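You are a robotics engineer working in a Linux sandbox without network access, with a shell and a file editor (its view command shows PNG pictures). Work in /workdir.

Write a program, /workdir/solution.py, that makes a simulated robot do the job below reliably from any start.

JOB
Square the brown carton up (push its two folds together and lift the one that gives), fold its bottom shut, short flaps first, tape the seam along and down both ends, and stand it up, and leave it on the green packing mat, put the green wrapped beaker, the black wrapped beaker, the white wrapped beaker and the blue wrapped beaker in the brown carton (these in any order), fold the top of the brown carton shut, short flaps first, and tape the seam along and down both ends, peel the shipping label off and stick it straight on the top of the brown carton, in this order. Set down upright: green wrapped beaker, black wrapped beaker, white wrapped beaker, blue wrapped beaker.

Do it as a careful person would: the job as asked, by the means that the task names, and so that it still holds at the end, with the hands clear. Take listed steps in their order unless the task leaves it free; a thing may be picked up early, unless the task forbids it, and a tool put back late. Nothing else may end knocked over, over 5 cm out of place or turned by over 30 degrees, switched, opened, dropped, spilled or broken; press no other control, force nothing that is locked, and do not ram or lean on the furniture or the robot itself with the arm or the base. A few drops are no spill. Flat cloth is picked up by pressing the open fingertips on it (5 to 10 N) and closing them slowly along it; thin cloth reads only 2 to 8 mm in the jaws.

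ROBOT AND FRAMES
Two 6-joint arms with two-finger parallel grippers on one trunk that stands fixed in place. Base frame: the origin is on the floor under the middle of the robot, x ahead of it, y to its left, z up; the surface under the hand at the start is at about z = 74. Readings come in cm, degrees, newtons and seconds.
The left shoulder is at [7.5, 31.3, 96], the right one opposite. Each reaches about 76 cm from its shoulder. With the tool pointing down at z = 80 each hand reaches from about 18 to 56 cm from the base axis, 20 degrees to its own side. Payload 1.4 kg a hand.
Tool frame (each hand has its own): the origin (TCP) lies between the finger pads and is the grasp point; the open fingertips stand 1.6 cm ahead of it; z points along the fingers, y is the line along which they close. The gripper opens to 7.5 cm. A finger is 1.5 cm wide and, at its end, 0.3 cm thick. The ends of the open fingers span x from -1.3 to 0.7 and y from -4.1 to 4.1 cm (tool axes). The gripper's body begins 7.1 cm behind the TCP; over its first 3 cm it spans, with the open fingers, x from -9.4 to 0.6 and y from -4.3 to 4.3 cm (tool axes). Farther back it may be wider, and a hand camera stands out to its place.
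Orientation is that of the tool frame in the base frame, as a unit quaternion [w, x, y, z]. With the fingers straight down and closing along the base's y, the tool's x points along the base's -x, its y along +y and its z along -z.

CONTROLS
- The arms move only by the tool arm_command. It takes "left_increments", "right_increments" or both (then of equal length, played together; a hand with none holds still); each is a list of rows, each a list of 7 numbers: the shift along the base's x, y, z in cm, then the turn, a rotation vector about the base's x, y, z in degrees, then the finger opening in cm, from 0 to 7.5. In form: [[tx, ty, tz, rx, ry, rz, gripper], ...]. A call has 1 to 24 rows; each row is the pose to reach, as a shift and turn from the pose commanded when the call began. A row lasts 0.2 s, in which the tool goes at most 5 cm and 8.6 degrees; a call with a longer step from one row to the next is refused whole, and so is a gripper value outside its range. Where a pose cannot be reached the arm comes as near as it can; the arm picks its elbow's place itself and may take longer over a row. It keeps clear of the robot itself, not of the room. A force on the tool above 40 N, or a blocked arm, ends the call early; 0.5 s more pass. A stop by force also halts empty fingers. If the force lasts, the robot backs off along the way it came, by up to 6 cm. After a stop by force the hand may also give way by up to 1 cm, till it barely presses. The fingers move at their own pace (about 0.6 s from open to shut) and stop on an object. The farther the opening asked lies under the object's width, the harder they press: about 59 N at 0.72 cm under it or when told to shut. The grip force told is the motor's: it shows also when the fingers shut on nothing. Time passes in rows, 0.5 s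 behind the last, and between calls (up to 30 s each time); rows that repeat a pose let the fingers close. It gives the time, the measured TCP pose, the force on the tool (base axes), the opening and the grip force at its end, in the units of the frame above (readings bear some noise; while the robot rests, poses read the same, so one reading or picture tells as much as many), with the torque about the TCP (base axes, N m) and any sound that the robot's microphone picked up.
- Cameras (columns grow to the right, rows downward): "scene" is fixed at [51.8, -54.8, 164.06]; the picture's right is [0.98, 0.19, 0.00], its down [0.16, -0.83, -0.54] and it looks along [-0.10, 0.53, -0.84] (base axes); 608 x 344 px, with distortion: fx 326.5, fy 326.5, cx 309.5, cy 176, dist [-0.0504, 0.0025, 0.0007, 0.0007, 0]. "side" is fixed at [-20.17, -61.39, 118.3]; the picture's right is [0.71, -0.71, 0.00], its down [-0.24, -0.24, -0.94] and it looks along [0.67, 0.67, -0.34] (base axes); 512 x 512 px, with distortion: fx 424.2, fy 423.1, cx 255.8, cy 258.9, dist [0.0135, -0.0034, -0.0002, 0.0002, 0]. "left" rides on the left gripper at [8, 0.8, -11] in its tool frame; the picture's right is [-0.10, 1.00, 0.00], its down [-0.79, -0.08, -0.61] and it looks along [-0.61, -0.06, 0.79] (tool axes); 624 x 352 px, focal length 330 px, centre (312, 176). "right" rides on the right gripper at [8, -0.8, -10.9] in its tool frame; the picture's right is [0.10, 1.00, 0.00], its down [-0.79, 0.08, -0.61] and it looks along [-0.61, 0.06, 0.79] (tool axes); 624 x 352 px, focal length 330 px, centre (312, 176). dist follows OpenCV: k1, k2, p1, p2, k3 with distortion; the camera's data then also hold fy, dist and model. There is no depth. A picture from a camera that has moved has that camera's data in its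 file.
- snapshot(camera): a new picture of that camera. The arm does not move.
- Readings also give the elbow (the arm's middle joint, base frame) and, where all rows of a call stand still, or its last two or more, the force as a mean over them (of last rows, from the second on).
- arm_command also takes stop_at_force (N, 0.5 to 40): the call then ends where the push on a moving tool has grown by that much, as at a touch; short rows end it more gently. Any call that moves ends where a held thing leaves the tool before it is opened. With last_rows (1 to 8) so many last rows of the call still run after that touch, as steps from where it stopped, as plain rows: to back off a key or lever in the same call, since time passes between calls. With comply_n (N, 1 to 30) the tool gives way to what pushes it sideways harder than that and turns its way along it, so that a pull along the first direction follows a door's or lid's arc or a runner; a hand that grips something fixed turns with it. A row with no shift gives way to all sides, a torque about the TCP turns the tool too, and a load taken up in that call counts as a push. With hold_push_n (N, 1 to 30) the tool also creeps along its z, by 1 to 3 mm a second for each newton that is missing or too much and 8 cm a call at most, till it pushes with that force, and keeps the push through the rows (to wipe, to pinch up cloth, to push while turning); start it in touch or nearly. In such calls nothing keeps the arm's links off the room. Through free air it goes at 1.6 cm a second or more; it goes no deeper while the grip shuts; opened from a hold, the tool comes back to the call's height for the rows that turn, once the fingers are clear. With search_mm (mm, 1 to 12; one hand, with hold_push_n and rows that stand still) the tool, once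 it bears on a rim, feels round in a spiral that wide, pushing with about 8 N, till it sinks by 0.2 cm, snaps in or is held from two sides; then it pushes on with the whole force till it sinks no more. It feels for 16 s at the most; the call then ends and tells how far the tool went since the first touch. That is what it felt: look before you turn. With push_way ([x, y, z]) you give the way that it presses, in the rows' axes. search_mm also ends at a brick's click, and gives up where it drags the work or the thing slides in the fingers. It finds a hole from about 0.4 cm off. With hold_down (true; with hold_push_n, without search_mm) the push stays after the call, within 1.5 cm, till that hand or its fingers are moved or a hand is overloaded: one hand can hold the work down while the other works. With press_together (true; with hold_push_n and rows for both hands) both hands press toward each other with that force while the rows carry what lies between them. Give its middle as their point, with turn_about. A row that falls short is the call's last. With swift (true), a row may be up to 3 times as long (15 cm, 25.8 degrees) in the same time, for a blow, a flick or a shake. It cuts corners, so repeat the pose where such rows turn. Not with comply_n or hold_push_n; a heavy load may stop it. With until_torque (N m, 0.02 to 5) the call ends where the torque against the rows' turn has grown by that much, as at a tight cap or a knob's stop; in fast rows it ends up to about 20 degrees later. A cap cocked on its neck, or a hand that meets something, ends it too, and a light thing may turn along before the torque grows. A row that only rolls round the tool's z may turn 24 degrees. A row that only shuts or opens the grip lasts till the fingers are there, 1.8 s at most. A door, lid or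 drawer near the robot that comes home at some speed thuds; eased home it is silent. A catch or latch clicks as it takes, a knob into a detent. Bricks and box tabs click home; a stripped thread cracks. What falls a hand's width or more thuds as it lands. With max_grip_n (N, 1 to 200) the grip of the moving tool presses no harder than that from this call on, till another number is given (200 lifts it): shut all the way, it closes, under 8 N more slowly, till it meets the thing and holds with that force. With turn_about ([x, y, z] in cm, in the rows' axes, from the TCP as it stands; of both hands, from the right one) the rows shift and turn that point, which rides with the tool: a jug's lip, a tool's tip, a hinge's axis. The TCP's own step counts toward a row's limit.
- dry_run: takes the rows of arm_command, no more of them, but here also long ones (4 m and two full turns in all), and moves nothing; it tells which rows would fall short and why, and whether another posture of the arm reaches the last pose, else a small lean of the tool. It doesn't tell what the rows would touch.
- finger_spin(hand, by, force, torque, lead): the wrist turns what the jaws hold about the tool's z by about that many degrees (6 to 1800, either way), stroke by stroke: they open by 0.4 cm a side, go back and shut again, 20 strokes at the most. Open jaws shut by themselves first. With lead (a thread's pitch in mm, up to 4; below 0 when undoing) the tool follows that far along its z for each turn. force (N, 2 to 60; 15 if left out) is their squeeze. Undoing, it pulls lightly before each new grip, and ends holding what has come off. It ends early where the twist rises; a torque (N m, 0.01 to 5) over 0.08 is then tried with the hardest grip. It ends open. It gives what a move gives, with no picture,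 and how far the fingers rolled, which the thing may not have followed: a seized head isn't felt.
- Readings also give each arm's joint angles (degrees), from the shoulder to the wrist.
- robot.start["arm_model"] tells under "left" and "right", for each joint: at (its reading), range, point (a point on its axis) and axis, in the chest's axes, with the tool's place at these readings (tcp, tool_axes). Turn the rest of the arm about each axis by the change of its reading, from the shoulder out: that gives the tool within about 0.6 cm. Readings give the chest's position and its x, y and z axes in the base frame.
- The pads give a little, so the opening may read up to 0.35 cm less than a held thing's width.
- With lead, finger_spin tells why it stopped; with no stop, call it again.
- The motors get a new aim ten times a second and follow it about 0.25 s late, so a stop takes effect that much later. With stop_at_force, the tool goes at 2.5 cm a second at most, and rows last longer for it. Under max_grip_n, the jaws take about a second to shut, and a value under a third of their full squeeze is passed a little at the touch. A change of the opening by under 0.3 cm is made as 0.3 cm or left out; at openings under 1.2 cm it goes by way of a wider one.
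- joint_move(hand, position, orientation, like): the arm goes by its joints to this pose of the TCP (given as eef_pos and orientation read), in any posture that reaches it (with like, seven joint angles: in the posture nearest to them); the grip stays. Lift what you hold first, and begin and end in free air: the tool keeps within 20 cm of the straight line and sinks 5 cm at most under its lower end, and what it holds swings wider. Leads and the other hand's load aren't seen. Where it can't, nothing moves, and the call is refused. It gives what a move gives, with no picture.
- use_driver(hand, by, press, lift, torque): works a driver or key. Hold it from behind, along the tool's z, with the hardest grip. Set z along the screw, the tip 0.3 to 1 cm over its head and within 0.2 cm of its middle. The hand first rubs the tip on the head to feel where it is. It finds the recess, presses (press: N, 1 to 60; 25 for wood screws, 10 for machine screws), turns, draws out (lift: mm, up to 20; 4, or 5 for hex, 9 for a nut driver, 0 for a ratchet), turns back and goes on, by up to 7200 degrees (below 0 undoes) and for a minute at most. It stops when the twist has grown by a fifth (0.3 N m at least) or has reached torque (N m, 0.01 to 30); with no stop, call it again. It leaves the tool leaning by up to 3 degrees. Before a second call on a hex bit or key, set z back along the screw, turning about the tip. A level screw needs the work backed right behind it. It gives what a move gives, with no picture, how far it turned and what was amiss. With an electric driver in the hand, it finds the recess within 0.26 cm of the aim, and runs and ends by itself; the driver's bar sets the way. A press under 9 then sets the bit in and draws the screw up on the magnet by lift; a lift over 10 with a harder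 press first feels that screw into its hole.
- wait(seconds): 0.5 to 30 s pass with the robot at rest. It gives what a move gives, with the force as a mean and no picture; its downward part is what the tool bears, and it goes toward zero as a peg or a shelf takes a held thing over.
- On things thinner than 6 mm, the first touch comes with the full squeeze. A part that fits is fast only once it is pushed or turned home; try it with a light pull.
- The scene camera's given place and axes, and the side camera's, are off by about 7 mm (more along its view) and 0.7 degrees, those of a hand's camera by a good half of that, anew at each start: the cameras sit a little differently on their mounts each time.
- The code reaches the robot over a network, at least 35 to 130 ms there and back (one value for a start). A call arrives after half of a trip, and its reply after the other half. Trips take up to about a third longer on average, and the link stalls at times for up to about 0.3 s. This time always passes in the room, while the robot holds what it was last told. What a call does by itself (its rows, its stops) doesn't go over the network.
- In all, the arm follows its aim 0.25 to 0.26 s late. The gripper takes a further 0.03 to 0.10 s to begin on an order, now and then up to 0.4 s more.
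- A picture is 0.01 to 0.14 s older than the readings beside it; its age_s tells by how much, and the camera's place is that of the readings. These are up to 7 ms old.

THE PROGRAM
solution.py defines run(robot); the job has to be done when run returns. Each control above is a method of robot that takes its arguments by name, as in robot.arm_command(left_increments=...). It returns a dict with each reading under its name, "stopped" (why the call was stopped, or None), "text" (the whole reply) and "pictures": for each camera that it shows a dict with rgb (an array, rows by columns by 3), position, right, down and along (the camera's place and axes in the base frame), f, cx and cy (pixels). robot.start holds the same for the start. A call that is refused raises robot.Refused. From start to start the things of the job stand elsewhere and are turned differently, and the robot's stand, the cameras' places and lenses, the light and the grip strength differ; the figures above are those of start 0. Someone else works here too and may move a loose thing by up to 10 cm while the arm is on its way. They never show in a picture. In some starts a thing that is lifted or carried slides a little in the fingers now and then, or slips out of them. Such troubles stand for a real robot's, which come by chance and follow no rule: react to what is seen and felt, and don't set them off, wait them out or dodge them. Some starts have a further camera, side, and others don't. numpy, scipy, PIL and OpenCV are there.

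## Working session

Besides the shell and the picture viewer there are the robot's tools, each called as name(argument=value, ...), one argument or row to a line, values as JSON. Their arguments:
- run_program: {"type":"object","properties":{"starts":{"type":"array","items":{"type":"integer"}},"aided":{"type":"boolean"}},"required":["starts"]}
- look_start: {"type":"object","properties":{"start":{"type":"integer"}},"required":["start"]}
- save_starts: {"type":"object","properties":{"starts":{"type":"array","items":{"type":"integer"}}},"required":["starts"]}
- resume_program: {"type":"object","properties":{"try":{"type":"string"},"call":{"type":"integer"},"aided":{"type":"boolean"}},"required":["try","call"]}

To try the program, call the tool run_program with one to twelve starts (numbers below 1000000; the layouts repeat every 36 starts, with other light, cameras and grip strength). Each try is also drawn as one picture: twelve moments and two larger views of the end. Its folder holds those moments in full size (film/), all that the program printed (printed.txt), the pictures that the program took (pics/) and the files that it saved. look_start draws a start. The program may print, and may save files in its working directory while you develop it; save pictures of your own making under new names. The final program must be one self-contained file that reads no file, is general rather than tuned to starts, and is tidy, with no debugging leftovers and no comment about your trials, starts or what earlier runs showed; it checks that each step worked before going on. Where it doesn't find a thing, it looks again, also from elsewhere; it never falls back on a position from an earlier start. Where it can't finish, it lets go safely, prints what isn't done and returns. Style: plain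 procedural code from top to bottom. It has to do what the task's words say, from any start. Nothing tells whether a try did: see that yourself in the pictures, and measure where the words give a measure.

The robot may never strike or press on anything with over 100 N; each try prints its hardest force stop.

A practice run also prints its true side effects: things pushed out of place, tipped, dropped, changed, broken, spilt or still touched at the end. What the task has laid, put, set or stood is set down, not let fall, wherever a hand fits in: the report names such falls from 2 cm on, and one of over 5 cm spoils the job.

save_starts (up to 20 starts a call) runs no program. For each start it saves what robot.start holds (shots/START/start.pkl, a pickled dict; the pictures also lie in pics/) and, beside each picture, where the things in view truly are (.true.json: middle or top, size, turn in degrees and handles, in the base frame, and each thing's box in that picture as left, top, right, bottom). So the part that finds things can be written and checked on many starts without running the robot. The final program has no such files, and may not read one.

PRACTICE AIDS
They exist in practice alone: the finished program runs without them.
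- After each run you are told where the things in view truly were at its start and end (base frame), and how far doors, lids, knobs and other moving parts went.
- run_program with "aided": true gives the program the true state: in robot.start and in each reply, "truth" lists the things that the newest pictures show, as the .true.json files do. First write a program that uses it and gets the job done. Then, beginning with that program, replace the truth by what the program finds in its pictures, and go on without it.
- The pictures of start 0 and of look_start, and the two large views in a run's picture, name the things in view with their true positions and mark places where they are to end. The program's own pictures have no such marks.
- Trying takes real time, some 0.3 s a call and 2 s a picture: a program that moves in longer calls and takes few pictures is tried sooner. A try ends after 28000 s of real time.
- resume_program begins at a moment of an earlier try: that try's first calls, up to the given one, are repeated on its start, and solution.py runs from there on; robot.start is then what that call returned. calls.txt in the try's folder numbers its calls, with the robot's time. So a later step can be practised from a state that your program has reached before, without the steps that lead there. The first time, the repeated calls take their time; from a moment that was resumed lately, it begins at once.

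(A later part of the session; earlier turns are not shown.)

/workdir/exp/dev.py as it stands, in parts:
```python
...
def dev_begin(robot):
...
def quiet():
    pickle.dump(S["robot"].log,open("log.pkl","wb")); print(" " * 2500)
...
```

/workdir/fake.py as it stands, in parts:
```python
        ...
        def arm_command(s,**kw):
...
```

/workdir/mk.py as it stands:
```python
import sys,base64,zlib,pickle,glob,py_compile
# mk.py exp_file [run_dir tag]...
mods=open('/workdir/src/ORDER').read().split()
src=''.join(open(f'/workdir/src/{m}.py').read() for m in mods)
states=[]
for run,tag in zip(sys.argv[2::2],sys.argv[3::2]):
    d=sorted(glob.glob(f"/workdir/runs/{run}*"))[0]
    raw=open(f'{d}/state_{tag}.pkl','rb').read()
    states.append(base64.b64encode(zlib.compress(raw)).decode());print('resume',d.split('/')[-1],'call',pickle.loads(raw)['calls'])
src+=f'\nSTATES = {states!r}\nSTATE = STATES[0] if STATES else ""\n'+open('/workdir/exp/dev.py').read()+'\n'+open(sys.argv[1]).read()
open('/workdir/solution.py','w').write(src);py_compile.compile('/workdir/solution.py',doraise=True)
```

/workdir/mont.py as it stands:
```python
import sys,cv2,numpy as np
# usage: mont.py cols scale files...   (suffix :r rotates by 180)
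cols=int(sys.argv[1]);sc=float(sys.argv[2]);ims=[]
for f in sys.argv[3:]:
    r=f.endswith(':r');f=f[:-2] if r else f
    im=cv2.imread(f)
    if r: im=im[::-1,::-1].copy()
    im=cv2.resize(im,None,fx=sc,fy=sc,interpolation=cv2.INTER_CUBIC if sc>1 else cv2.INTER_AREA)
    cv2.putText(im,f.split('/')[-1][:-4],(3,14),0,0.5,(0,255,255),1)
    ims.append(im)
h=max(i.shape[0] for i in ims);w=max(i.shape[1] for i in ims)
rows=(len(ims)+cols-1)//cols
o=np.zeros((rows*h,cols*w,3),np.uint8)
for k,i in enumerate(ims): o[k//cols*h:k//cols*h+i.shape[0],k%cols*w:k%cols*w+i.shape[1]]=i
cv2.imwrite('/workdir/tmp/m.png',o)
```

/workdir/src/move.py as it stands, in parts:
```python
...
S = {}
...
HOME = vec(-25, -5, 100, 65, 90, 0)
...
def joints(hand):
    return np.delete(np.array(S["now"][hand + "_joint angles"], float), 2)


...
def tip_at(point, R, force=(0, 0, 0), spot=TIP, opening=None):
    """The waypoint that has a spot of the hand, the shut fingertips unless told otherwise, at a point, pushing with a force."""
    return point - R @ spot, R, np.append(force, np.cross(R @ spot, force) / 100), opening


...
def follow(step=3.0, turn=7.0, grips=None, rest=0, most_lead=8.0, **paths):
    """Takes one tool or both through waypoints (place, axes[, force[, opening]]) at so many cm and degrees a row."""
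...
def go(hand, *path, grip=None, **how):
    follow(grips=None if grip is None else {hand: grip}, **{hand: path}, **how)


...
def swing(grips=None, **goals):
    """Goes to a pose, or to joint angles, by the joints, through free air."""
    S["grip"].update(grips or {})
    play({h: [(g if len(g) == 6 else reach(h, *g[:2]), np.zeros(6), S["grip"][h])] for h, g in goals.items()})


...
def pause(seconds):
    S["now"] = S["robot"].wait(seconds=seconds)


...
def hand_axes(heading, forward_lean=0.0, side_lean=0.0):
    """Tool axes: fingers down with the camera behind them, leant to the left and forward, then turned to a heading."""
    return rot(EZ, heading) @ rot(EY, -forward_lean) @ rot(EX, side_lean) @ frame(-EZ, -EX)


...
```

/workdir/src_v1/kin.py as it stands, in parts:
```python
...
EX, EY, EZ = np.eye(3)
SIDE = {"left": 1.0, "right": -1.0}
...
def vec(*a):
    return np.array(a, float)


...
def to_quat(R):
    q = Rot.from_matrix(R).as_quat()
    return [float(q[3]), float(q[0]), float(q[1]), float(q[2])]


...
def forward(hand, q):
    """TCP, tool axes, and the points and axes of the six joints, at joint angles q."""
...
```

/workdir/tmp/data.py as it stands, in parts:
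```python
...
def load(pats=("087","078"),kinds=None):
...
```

resume_program(
  try="089_start9",
  call=73,
  aided=true,
)

```text
start 9: the program ran to its end; ended at 261 s after 72 calls; force stops 0; side effects: none; picture: runs/091_start9/film.png
truly, at the start (base frame, cm): brown carton middle [43.1, -10.0, 74.4], turned -110.0 degrees; green packing mat top [42.5, -10.0, 74.2], turned -90.0 degrees; green wrapped beaker middle [35.2, 23.1, 77.6], turned 169.0 degrees; brown carton inside top [39.0, -8.5, 82.0], turned -110.0 degrees; black wrapped beaker middle [43.5, 27.8, 77.6], turned -73.0 degrees; white wrapped beaker middle [49.6, 18.8, 77.6], turned -16.0 degrees; blue wrapped beaker middle [38.8, 38.7, 77.6], turned 112.0 degrees; shipping label middle [58.3, 26.2, 81.5], turned -85.0 degrees; brown carton front bottom flap middle [34.8, -7.0, 74.4], turned to 0.0 degrees (shut 90.0, open 0.0); brown carton left bottom flap middle [36.4, -3.8, 75.0], turned to 0.0 degrees (shut 90.0, open 0.0); brown carton back bottom flap middle [29.6, -21.0, 75.3], turned to 0.0 degrees (shut 90.0, open 0.0); brown carton left wall middle [44.4, -6.7, 75.0], turned to 2.0 degrees (shut 90.0, open 0.0); brown carton back wall middle [38.0, -24.1, 75.3], turned to 178.0 degrees (shut 90.0, open 0.0); brown carton right wall middle [36.7, -27.4, 74.6], turned to 2.0 degrees (shut 90.0, open 0.0); brown carton left top flap middle [52.3, -9.7, 75.0], turned to 0.0 degrees (shut 90.0, open 0.0); brown carton front top flap middle [51.5, -13.1, 74.4], turned to 0.0 degrees (shut 90.0, open 0.0)
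truly, at the end (base frame, cm): brown carton middle [47.4, 2.8, 74.4], turned -99.0 degrees; green packing mat top [42.5, -10.0, 74.2], turned -90.0 degrees; green wrapped beaker middle [35.2, 23.1, 77.6], turned 169.0 degrees; brown carton inside top [43.0, 3.5, 82.0], turned -99.0 degrees; black wrapped beaker middle [43.5, 27.8, 77.6], turned -73.0 degrees; white wrapped beaker middle [49.6, 18.8, 77.6], turned -16.0 degrees; blue wrapped beaker middle [38.8, 38.7, 77.6], turned 112.0 degrees; shipping label middle [58.3, 26.2, 81.5], turned -85.0 degrees; brown carton front bottom flap middle [38.6, 4.2, 74.4], turned to 0.1 degrees (shut 90.0, open 0.0); brown carton left bottom flap middle [39.6, 7.6, 75.0], turned to 0.0 degrees (shut 90.0, open 0.0); brown carton left wall middle [48.0, 6.2, 75.0], turned to 2.0 degrees (shut 90.0, open 0.0); brown carton right wall middle [44.5, -15.5, 74.6], turned to 2.0 degrees (shut 90.0, open 0.0); brown carton back wall middle [45.0, -12.0, 75.3], turned to 178.0 degrees (shut 90.0, open 0.0); brown carton right bottom flap middle [36.1, -14.2, 74.6], turned to -0.0 degrees (shut 90.0, open 0.0); brown carton back bottom flap middle [36.3, -10.6, 75.3], turned to 0.0 degrees (shut 90.0, open 0.0); brown carton left top flap middle [56.3, 4.9, 75.0], turned to 0.0 degrees (shut 90.0, open 0.0)
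truly, parts that move: brown carton front bottom flap turns from 90 (shut) to 0 (open) degrees: 0 at the start, 0 to 0.1 on the way, 0.1 at the end; brown carton left bottom flap turns from 90 (shut) to 0 (open) degrees: 0 at the start, 0 to 0 on the way, 0 at the end; brown carton back bottom flap turns from 90 (shut) to 0 (open) degrees: 0 at the start, 0 to 0 on the way, 0 at the end; brown carton left wall turns from 90 (shut) to 0 (open) degrees: 2 at the start, 2 to 2 on the way, 2 at the end; brown carton back wall turns from 90 (shut) to 0 (open) degrees: 178 at the start, 178 to 178 on the way, 178 at the end; brown carton right wall turns from 90 (shut) to 0 (open) degrees: 2 at the start, 2 to 2 on the way, 2 at the end; brown carton left top flap turns from 90 (shut) to 0 (open) degrees: 0 at the start, 0 to 0 on the way, 0 at the end; brown carton front top flap turns from 90 (shut) to 0 (open) degrees: 0 at the start, 0 to 0 on the way, 0 at the end
```

```bash
cd /workdir && sed 's/   */ /g' runs/091_start9/printed.txt | cut -c1-200; P=runs/091_start9/pics; ls $P/*.png | sed 's/.*\///' | tr '\n' ' '
```

```text
state match [0.0]
 flat[44.9 -12.0] h4 s0 q0.58 e[-0.7 0.3] dh0 th2 
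 down L [42.6 8.4 74.1] [-0.8 0.5 -0.1] R [ 45.8 -33. 74.2] FL [-2.5, 2.8, 8.9] c [ 45.6 -12.3 74.8] th2
 seated L [42.9 2.6 76.4] [ 0.2 -5.8 2.3] R [ 45. -30.6 74.4] FL [-1.9, -0.1, -0.2] c [ 45.6 -12.6 74.8] th2
 pushed L [43.1 -1.7 76.4] [ 0.1 -5.1 2.3] R [ 43.7 -24.9 82.9] FL [0.2, 0.0, 0.9] c [44.8 -3.3 74.8] th2
span 25.7
Hitch: the fold did not give
 flat[44.1 -1.9] h-2 s0 q0.57 e[-0.6 0.3] dh0 th2 
 flat[45.1 -11.4] h-2 s0 q0.58 e[-0.6 0.2] dh1 th2 
 flat[44.4 -14.5] h-2 s0 q0.55 e[-0.7 0.2] dh1 th2 
 down L [43.5 10.1 73.9] [-1.5 4.6 -0.3] R [ 43.2 -35.9 74.2] FL [-4.2, 4.7, 23.1] c [ 45.1 -14.7 74.8] th2
 seated L [42.2 8.6 74.2] [-1.3 -1.5 0.3] R [ 41.9 -30.5 74.4] FL [0.2, 1.4, 3.4] c [ 45.3 -12.8 74.8] th2
 #141 stopped in row 8 (right hand): the arm was blocked (hand on something outside); the commanded pose is now the measured one
 #142 stopped in row 8 (right hand): the arm was blocked (hand on something outside); the commanded pose is now the measured one
 pushed L [42.1 3.8 75.6] [-1.3 -5.5 1.7] R [ 41.6 -16.9 83.1] FL [0.6, -0.4, 0.0] c [46.2 -4.6 74.8] th2
FAILED KeyError() [('square_up', 1727), ('attempt', 380), ('push_folds', 1128), ('mark', 2040), ('hk', 2102)]
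 
093_scene.png 095_left.png 096_right.png 097_scene.png 102_left.png 104_right.png 105_scene.png 107_left.png 108_right.png 109_scene.png 111_scene.png 112_left.png 115_scene.png 116_left.png 118_scene.png 119_left.png 126_left.png 128_right.png 129_scene.png 131_left.png 132_right.png 133_scene.png 137_left.png 140_right.png 141_scene.png 143_left.png 144_right.png 145_scene.png 149_left.png 152_right.png 153_scene.png 155_left.png 156_right.png 157_scene.png 159_scene.png 160_left.png 163_scene.png 164_left.png 168_scene.png 169_left.png 
```

```bash
cd /workdir && P=runs/091_start9/pics; python3 mont.py 2 1 $P/111_scene.png $P/112_left.png $P/115_scene.png $P/116_left.png $P/159_scene.png $P/160_left.png $P/163_scene.png $P/164_left.png; python3 - <<'E'
import pickle,numpy as np
np.set_printoptions(precision=1,suppress=True,linewidth=200)
L=pickle.load(open('/workdir/runs/091_start9/log.pkl','rb'))
for k,x in enumerate(L):
  if 4<k<12 or k>len(L)-8: print(k,x['left'][0],x['left'][0]-x['left'][2],x['left'][3][:3])
E
```

```text
5 [21.7 23.7 93.2 37.8 73.2 25.8] [ 0.1  1.2 -1.  -0.3 -0.5  0.3] [-1.5  0.5 -1. ]
6 [ 21.7  42.  109.3   8.6  75.7  24.8] [ 0.   2.4  0.8 -0.1  1.5 -0.5] [-2.5  2.8  8.9]
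7 [ 21.7  42.  109.3   8.6  75.7  24.8] [ 0.1  2.4  0.8 -0.2  1.6 -0.5] [-2.5  1.2  8.5]
8 [ 24.8  38.4 109.3  -1.5  63.9  28.5] [ 0.3 -0.7 -0.4 -0.2 -0.4  0.3] [-1.9 -0.1 -0.2]
9 [ 30.2  42.9 103.3   1.2  69.3  33.2] [-0.1  0.8  0.3 -0.1  0.2 -0.2] [0.2 0.  0.9]
10 [ 29.7  43.1 103.5   2.5  70.6  32.8] [-0.1  0.7  0.   0.4  0.5 -0.2] [ 0.4 -0.9  0. ]
11 [ 27.4  43.8 104.9   9.   77.3  30.6] [-1.7  1.5  1.6  4.9  5.8 -2. ] [-0.7 -5.3  5.5]
24 [47.3 13.3 81.  68.1 87.2 -1. ] [ -1.4   5.9 -14.1   5.4  -9.6  -3.4] [ 1.7 -0.4  0. ]
25 [-25.1  -5.5 100.4  64.7  90.3   0.2] [ 2.9 -4.  -3.6  4.7 -8.2  1.1] [ 0.9 -0.1  0.5]
26 [23.6 30.5 82.7 42.3 71.6 21.8] [ 1.9  0.6 -4.7 -2.3 -7.7  2. ] [-3.1  1.5 -0.4]
27 [23.6 47.1 99.4 14.3 74.1 20.8] [ 1.9  4.1 -0.2 -5.9 -4.9  1. ] [-4.2  4.7 23.1]
28 [23.6 47.1 99.4 14.3 74.1 20.8] [ 2.   4.1 -0.2 -6.  -4.7  1. ] [-4.4  3.4 22.8]
29 [ 22.1  40.5 106.7   4.7  59.6  19.7] [ 2.   0.7 -2.  -4.  -8.4  3.7] [0.2 1.4 3.4]
30 [ 22.7  41.7 106.6   5.2  60.8  20.2] [ 0.   0.4  0.   0.2  0.5 -0.3] [ 0.6 -0.4  0. ]
```

View /workdir/tmp/m.png

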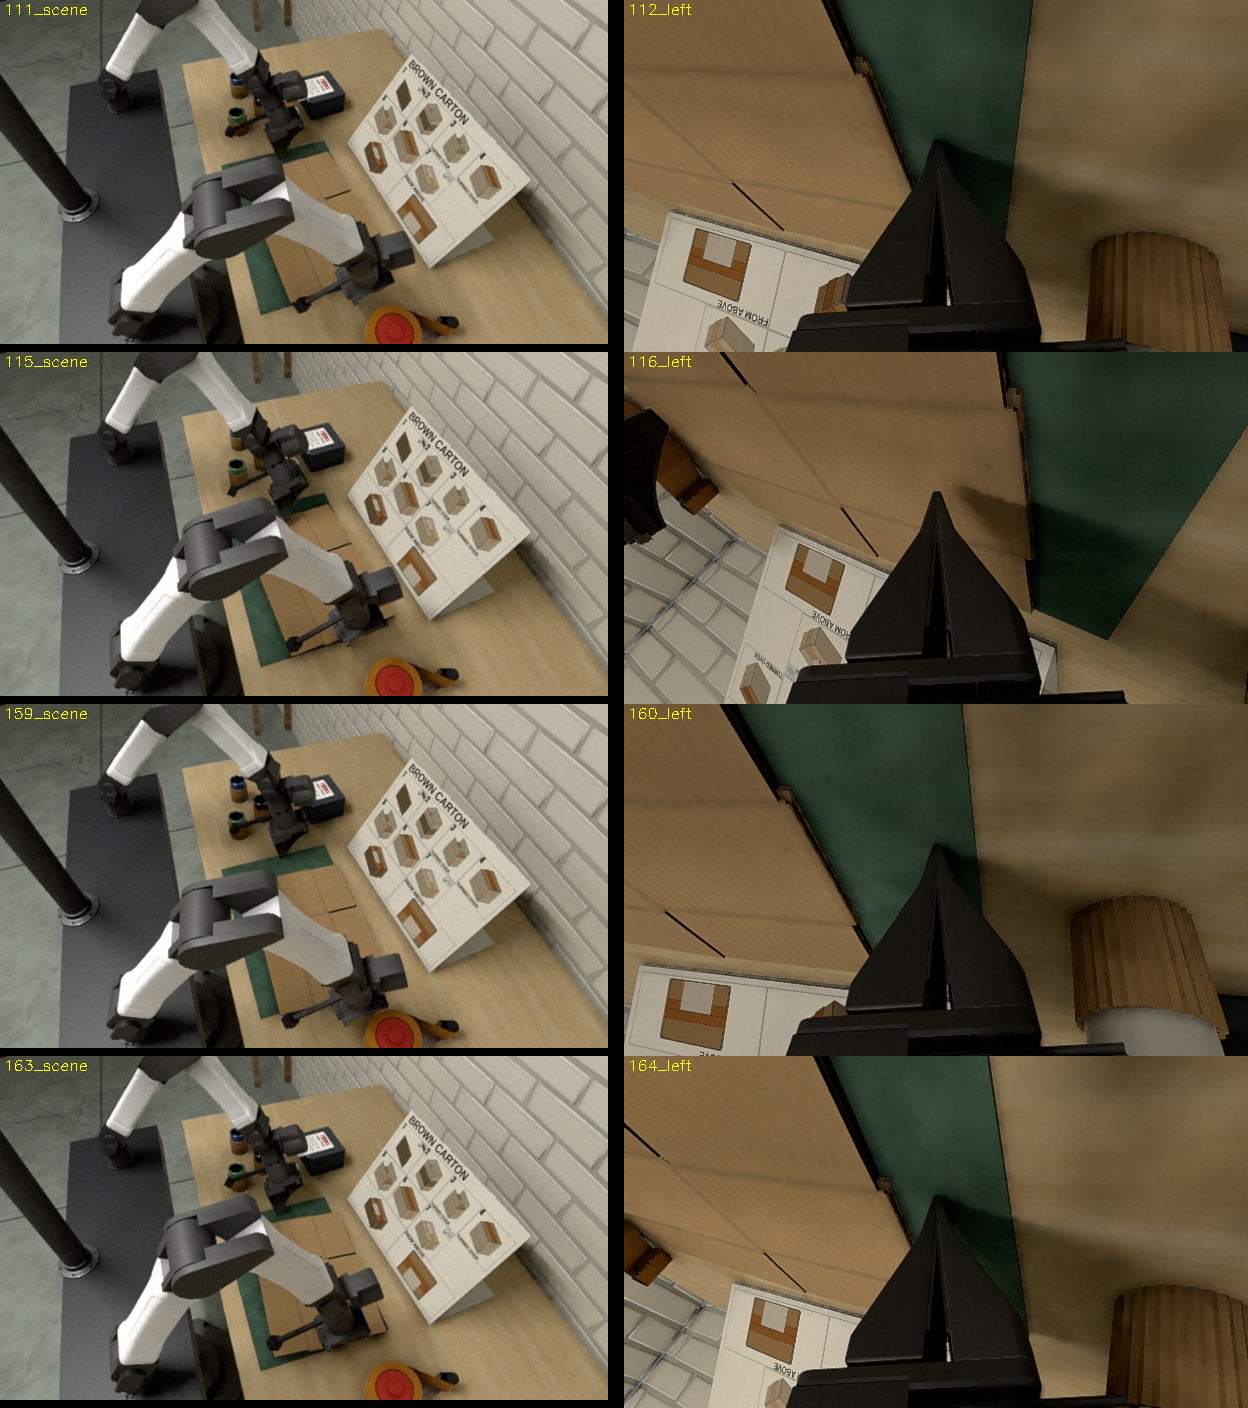

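```bash
cd /workdir && grep -n "joint_move\|take_stock" src/*.py
cat > exp/e32.py <<'E'
def run(robot):
    dev_begin(robot)
    def show(t): print(t,*["%s %s F%s"%(h[0],(S["sent"][h]-joints(h)).round(1),S["now"][h+"_ft_force"]) for h in SIDE])
    swing(left=HOME,right=HOME,grips={"left":0,"right":0}); show("home")
    L=lambda z,f:tip_at(vec(24,-10+52,z),hand_axes(0,0),-f*EZ); Rr=lambda z:tip_at(vec(27,-38,z),hand_axes(0,0))
    swing(left=L(88,0),right=Rr(88)); go("left",L(76,0),L(74,0),L(74,15),step=1); go("right",Rr(77)); show("press")
    S["now"]=S["robot"].arm_command(right_increments=[[0,0,-k,0,0,0,0] for k in range(1,7)],stop_at_force=10); S["sent"]["right"]=joints("right"); show("stop")
    pause(1); show("after")
    S["goal"]["right"]=joints("right")
    follow(left=[L(90,0)],right=[Rr(90)]); swing(left=HOME,right=HOME); show("home")
    for h in SIDE:
        p,R=forward(h,HOME+vec(3,2,2,2,2,2))[:2]
        S["now"]=S["robot"].joint_move(hand=h,position=list(p),orientation=list(to_quat(R)),like=list(np.insert(HOME,2,0))); S["sent"][h]=HOME+vec(3,2,2,2,2,2)
    show("jm"); swing(left=HOME+10,right=HOME+10); show("x"); swing(left=HOME,right=HOME); show("home")
    quiet()
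E
python3 mk.py exp/e32.py; grep -n "def to_quat" -A4 src/kin.py
```

```text
src/move.py:32:        take_stock(hand)
src/move.py:35:def take_stock(hand):
src/move.py:175:                    take_stock(h)
src/move.py:258:        take_stock(hand)
38:def to_quat(R):
39-    q = Rot.from_matrix(R).as_quat()
40-    return [float(q[3]), float(q[0]), float(q[1]), float(q[2])]
41-
42-
```

run_program(
  starts=[13],
  aided=true,
)

```text
start 13: the program ran to its end; ended at 28 s after 14 calls; force stops 0; side effects: none; picture: runs/092_start13/film.png
truly, at the start (base frame, cm): brown carton middle [43.2, -12.7, 74.4], turned -79.0 degrees; green packing mat top [47.5, -15.0, 74.2], turned -90.0 degrees; green wrapped beaker middle [35.8, 16.1, 77.6], turned 50.0 degrees; brown carton inside top [38.9, -13.6, 82.0], turned -79.0 degrees; black wrapped beaker middle [52.0, 20.3, 77.6], turned -172.0 degrees; white wrapped beaker middle [44.3, 35.4, 77.6], turned -105.0 degrees; blue wrapped beaker middle [59.8, 29.2, 77.6], turned -137.0 degrees; shipping label middle [64.8, 15.7, 81.5], turned -80.0 degrees; brown carton left bottom flap middle [34.2, -10.9, 75.0], turned to 0.0 degrees (shut 90.0, open 0.0); brown carton front bottom flap middle [34.5, -14.4, 74.4], turned to 0.0 degrees (shut 90.0, open 0.0); brown carton left wall middle [42.6, -9.3, 75.0], turned to 2.0 degrees (shut 90.0, open 0.0); brown carton back bottom flap middle [37.4, -29.1, 75.3], turned to 0.0 degrees (shut 90.0, open 0.0); brown carton left top flap middle [50.9, -7.6, 75.0], turned to 0.0 degrees (shut 90.0, open 0.0); brown carton right bottom flap middle [38.5, -32.5, 74.6], turned to -0.0 degrees (shut 90.0, open 0.0); brown carton back wall middle [46.1, -27.4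, 75.3], turned to 178.0 degrees (shut 90.0, open 0.0); brown carton front top flap middle [52.0, -11.0, 74.4], turned to 0.0 degrees (shut 90.0, open 0.0)
truly, at the end (base frame, cm): brown carton middle [43.2, -12.7, 74.4], turned -79.0 degrees; green packing mat top [47.5, -15.0, 74.2], turned -90.0 degrees; green wrapped beaker middle [35.8, 16.1, 77.6], turned 50.0 degrees; brown carton inside top [38.9, -13.6, 82.0], turned -79.0 degrees; black wrapped beaker middle [52.0, 20.3, 77.6], turned -172.0 degrees; white wrapped beaker middle [44.3, 35.4, 77.6], turned -105.0 degrees; blue wrapped beaker middle [59.8, 29.2, 77.6], turned -137.0 degrees; shipping label middle [64.8, 15.7, 81.5], turned -80.0 degrees; brown carton right bottom flap middle [38.5, -32.5, 74.6], turned to -0.0 degrees (shut 90.0, open 0.0); brown carton back bottom flap middle [37.4, -29.1, 75.3], turned to 0.0 degrees (shut 90.0, open 0.0); brown carton right wall middle [46.8, -30.9, 74.6], turned to 2.0 degrees (shut 90.0, open 0.0); brown carton back wall middle [46.1, -27.4, 75.3], turned to 178.0 degrees (shut 90.0, open 0.0); red tape gun middle [52.0, -48.1, 76.9], turned 14.0 degrees; brown carton right top flap middle [55.1, -29.2, 74.6], turned to -0.0 degrees (shut 90.0, open 0.0); brown carton back top flap middle [54.8, -25.7, 75.3], turned to 0.0 degrees (shut 90.0, open 0.0); brown carton front bottom flap middle [34.5, -14.4, 74.4], turned to 0.0 degrees (shut 90.0, open 0.0)
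truly, parts that move: brown carton left bottom flap turns from 90 (shut) to 0 (open) degrees: 0 at the start, 0 to 0 on the way, 0 at the end; brown carton front bottom flap turns from 90 (shut) to 0 (open) degrees: 0 at the start, 0 to 0 on the way, 0 at the end; brown carton left wall turns from 90 (shut) to 0 (open) degrees: 2 at the start, 2 to 2 on the way, 2 at the end; brown carton back bottom flap turns from 90 (shut) to 0 (open) degrees: 0 at the start, 0 to 0 on the way, 0 at the end; brown carton left top flap turns from 90 (shut) to 0 (open) degrees: 0 at the start, 0 to 0 on the way, 0 at the end; brown carton right bottom flap turns from 90 (shut) to 0 (open) degrees: -0 at the start, -0 to -0 on the way, -0 at the end; brown carton back wall turns from 90 (shut) to 0 (open) degrees: 178 at the start, 178 to 178 on the way, 178 at the end; brown carton front top flap turns from 90 (shut) to 0 (open) degrees: 0 at the start, 0 to 0 on the way, 0 at the end
```

```bash
cd /workdir && sed 's/   */ /g' runs/092*/printed.txt | cut -c1-250
```

```text
home l [ 0.3 -0.4 0.1 -0.3 0. 0.4] F[1.5, 0.6, -0.5] r [-0.4 -0.5 0.4 -0.4 -0.2 -0.4] F[1.0, 1.0, -0.1]
 #3 left SHORT: row 17 (row 17: the arm would meet the robot's body; short by 0.4 cm and 0.0 degrees)
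 #4 left SHORT: row 1 (row 1: the arm would meet the robot's body; short by 0.4 cm and 0.0 degrees)
 #5 left SHORT: row 1 (row 1: the arm would meet the robot's body; short by 0.5 cm and 1.0 degrees)
press l [0. 0. 0. 0. 0. 0.] F[0.2, 0.4, 0.8] r [ 0.3 0.5 0.4 -0.2 -0.2 -0. ] F[-0.3, -0.4, 1.0]
 #7 stopped in row 5 (right hand): the force on the tool changed by as much as was asked; the commanded pose now lies on the row's line, as far along as the tool got
stop l [ 0. 0. -0.1 0. 0. 0. ] F[-0.2, 0.4, 0.0] r [0. 0. 0. 0. 0. 0.] F[-1.3, 0.1, -0.3]
after l [ 0. 0. -0.1 0. 0. 0. ] F[0.3, 0.2, 0.6] r [-0.1 0. 0. -0.2 0. 0. ] F[0.0, 0.3, 0.9]
home l [-0.1 -0.3 -0.6 0.2 0. 0.4] F[-0.1, 1.6, -0.2] r [-0.1 -0.7 -0.3 0.4 0.4 0.6] F[-1.3, 1.0, -0.7]
jm l [0.3 0.3 0.6 0.2 0.3 0.4] F[0.0, 0.0, -0.1] r [0.2 0.6 0.1 0.4 0.3 0.3] F[0.8, -0.4, 0.4]
x l [0.2 0.5 0.3 0.1 0.4 0.2] F[-0.2, -0.1, 0.6] r [ 0.1 0.8 -0.1 0.5 0.4 0.2] F[-0.5, -0.7, 0.4]
home l [-0.2 -0.4 -0.5 -0.4 -0.4 -0.2] F[0.1, 0.0, -0.2] r [-0. -0.9 -0.1 -0.6 -0.4 0. ] F[0.0, 0.5, -1.0]
 
```

```bash
cd /workdir && python3 - <<'E'
import pickle,numpy as np,glob,re
HOME=np.array([-25,-5,100,65,90,0])
for d in sorted(glob.glob('runs/07[6-9]*')+glob.glob('runs/08*')):
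    try: L=pickle.load(open(d+'/log.pkl','rb'))
    except Exception: continue
    t=open(d+'/printed.txt').read(); ev=re.findall(r'#\d+ (?:heard: \w+ / )?(left SHORT|right SHORT|stopped in row \d+ \(\w+ hand\): the \w+)|(Hitch)',t)
    ev=[re.sub(r'stopped in row \d+ | hand|: the|ight|eft','',a or b) for a,b in ev]; ev=[e for k,e in enumerate(ev) if k==0 or e!=ev[k-1]]
    out={}
    for h in ('left','right'):
        m=[np.abs(x[h][0]-x[h][2]).max() for x in L if np.abs(x[h][0]-HOME).max()<0.7]
        if m and max(m)>1.5: out[h[0]]=(round(max(m),1),round(m[-1],1))
    if ev: print(d[5:],' '.join(ev)[:110],str(out).replace('np.float64',''))
E
```

```text
078_start15 (l) force l SHORT r SHORT (r) held l SHORT r SHORT l SHORT r SHORT {'l': ((2.3), (1.3)), 'r': ((9.0), (9.0))}
083_start4 (l) arm {}
085_start20 (l) arm {}
086_start4 (l) arm {}
087_start20 (l) arm {'l': ((4.1), (4.1))}
087_start26 l SHORT (r) arm {'l': ((4.2), (4.2)), 'r': ((7.4), (7.4))}
088_start15 Hitch l SHORT Hitch {}
088_start2 Hitch {}
088_start20 Hitch {'r': ((1.7), (1.2))}
088_start4 (r) held Hitch {'r': ((2.1), (2.0))}
088_start6 (l) held Hitch {}
089_start15 l SHORT r SHORT (r) force Hitch {}
089_start22 (l) held Hitch l SHORT Hitch (l) force Hitch {'l': ((13.8), (8.8)), 'r': ((6.0), (4.4))}
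089_start26 l SHORT {}
089_start29 Hitch {'l': ((1.8), (1.1))}
089_start6 (r) held Hitch {}
089_start9 Hitch (r) arm Hitch (r) arm Hitch (l) force Hitch {'l': ((13.2), (12.2)), 'r': ((4.6), (4.2))}
```

```bash
cd /workdir && python3 - <<'E'
import pickle,numpy as np,glob,re
np.set_printoptions(precision=1,suppress=True,linewidth=200)
for d in ('087_start20','087_start26','086_start4'):
    L=pickle.load(open('runs/'+d+'/log.pkl','rb')); t=open('runs/'+d+'/printed.txt').read()
    print(d,[x[:150] for x in re.findall(r'#\d+ (?:left SHORT|stopped).*',t)][:4])
    n=int(re.findall(r'#(\d+) stopped',t)[0]); calls=[l.split() for l in open('runs/'+d+'/calls.txt') if l[0].isdigit()]
    k=sum(1 for c in calls if int(c[0])<n and c[-1] in('arm_command','wait'))
    if len(L)<k: k=len(L)-6
    for x in L[max(0,k-2):k+5]: print('  L',x['left'][0]-x['left'][2],x['left'][3][:3],'R',x['right'][0]-x['right'][2],x['right'][3][:3])
E
```

```text
087_start20 ['#241 stopped in row 15 (left hand): the arm was blocked (hand on something outside); the commanded pose is now the measured one']
  L [-0.2  0.8 -0.5  0.5 -0.5 -0.3] [-2.3  2.1 -1.5] R [-0.1 -0.5 -0.6  0.5 -0.1 -0.4] [ 0.1  0.6 -0.5]
  L [ 0.2  0.7 -0.7  0.6  0.1  0.2] [-2.4  3.6 -2. ] R [-0.3  0.1 -0.3  0.3 -0.4 -0.2] [-1.   0.8 -0.3]
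  L [ 0.   0.   0.1 -0.2  0.   0. ] [-0.2 -0.3  2.5] R [-0.2  0.2  0.3 -0.7  0.3  0.9] [-0.6  0.8  0.2]
  L [ 0.   0.   0.2 -0.3  0.   0. ] [-1.  -0.5  2.1] R [ 0.2  0.3  0.9 -0.9 -0.1  0.5] [ 0.6 -0.6  0.8]
  L [ 0.   0.   0.2 -0.3  0.   0. ] [ 0.  -0.6  3.3] R [ 0.2 -0.1  1.  -0.6 -0.   0.2] [ 0.3 -0.1  2.4]
  L [ 0.   0.1  0.2 -0.4  0.   0. ] [0.2 0.2 3.1] R [-0.1 -2.6 -0.5  0.5 -4.3  0.2] [ 0.9  0.3 -4.6]
  L [ 0.   0.1  0.3 -0.5 -0.1  0. ] [0.7 0.6 3.3] R [ 0.9 -1.6  0.2  2.3 -4.1 -1.4] [ 3.3 -2.5 -1.5]
087_start26 ["#101 left SHORT: row 9 (row 9: the arm would meet the robot's body; short by 0.6 cm and 0.0 degrees)", "#102 left SHORT: row 1 (row 1: the arm would meet the robot's body; short by 0.7 cm and 1.0 degrees)", "#103 left SHORT: row 1 (row 1: the arm would meet the robot's body; short by 1.1 cm and 2.0 degrees)", "#104 left SHORT: row 1 (row 1: the arm would meet the robot's body; short by 0.4 cm and 0.0 degrees)"]
  L [ 0.3  2.5  1.3 -0.6  1.6 -0.1] [-1.8  3.3 12.5] R [ 2.6 -1.2  0.   0.6 -8.8  2.6] [ 0.3 -4.5  6.1]
  L [ 2.6 -1.3 -1.2 -6.7 -6.2  2.4] [-1.5 11.8  4.8] R [  4.4  -2.2  -0.7   2.8 -16.7   5. ] [ -2.3 -14.6   1. ]
  L [ 0.1 -0.1  0.4  1.9  3.  -1.5] [-1.5  1.2  0.2] R [ 0.2 -1.2 -1.1  0.7  4.4 -1. ] [-0.3 -0.5 -0.5]
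  L [ 0.1  0.2  0.3  2.   2.8 -1.6] [-1.3  1.   0.2] R [-0.  -1.2 -0.9  0.4  4.1 -1.4] [-0.2  0.8 -0.6]
  L [-0.6  1.2  0.4  5.6  6.3 -2.5] [ 1.  -1.3  2.4] R [-0.9  0.7 -0.  -4.1  8.6 -2.9] [-2.9  3.8  7.7]
  L [ 0.3 -0.7 -1.4  2.2  2.4 -1. ] [ 1.1 -0.9 -0.6] R [-0.1 -0.9 -0.7 -0.7  3.5 -1.5] [-0.3  0.2 -0.9]
  L [ 1.4 -2.6  2.3 -1.   3.4 -0.4] [-0.1  0.5 -1.1] R [ 0.4  0.8 -1.9  0.2  4.  -1.1] [1.7 0.  1. ]
086_start4 ['#85 stopped in row 7 (left hand): the arm was blocked (hand on something outside); the commanded pose is now the measured one']
  L [-0.1  3.   1.2  0.5  1.9 -0.6] [-2.3  2.   9. ] R [ 0.4 -0.6  0.1  0.4 -0.5  0.3] [ 1.8 -1.3 -0.6]
  L [ 2.6 -0.1 -0.2 -6.7 -5.8  2.3] [0.3 8.  3.2] R [ 3.1  0.8  0.9  3.9 -9.5  2.8] [ -0.9 -10.1   0.2]
  L [ 3.6 -0.5 -1.7 -9.7 -8.6  3.2] [-0.7 13.4  1.1] R [  4.1  -0.1   0.5   6.1 -13.2   3.7] [  0.6 -13.8  -0.2]
  L [ 0.2 -0.4 -0.1  0.9  0.6 -0.4] [-1.6  0.6 -0.2] R [ 0.1 -0.9 -1.   0.   2.3 -0.6] [ 0.7 -0.3 -0.4]
  L [-0.3  0.6  0.2  1.7  1.4 -0.9] [-0.6 -0.2  0.7] R [-0.4 -1.1 -0.6 -0.7  3.  -1.1] [ 2.2 -0.5 -0.2]
  L [-0.2  0.5  0.2  1.7  1.6 -0.8] [ 0.2  0.2 -0.2] R [ 0.1 -1.2 -0.7 -0.7  3.1 -0.3] [-0.9  0.6 -0.9]
  L [-0.7 -0.2  0.2  3.3  3.4 -1.3] [ 0.1 -1.   0.7] R [-0.8  1.3 -0.8 -3.6  5.8 -2.2] [-1.6  2.7  2.4]
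```

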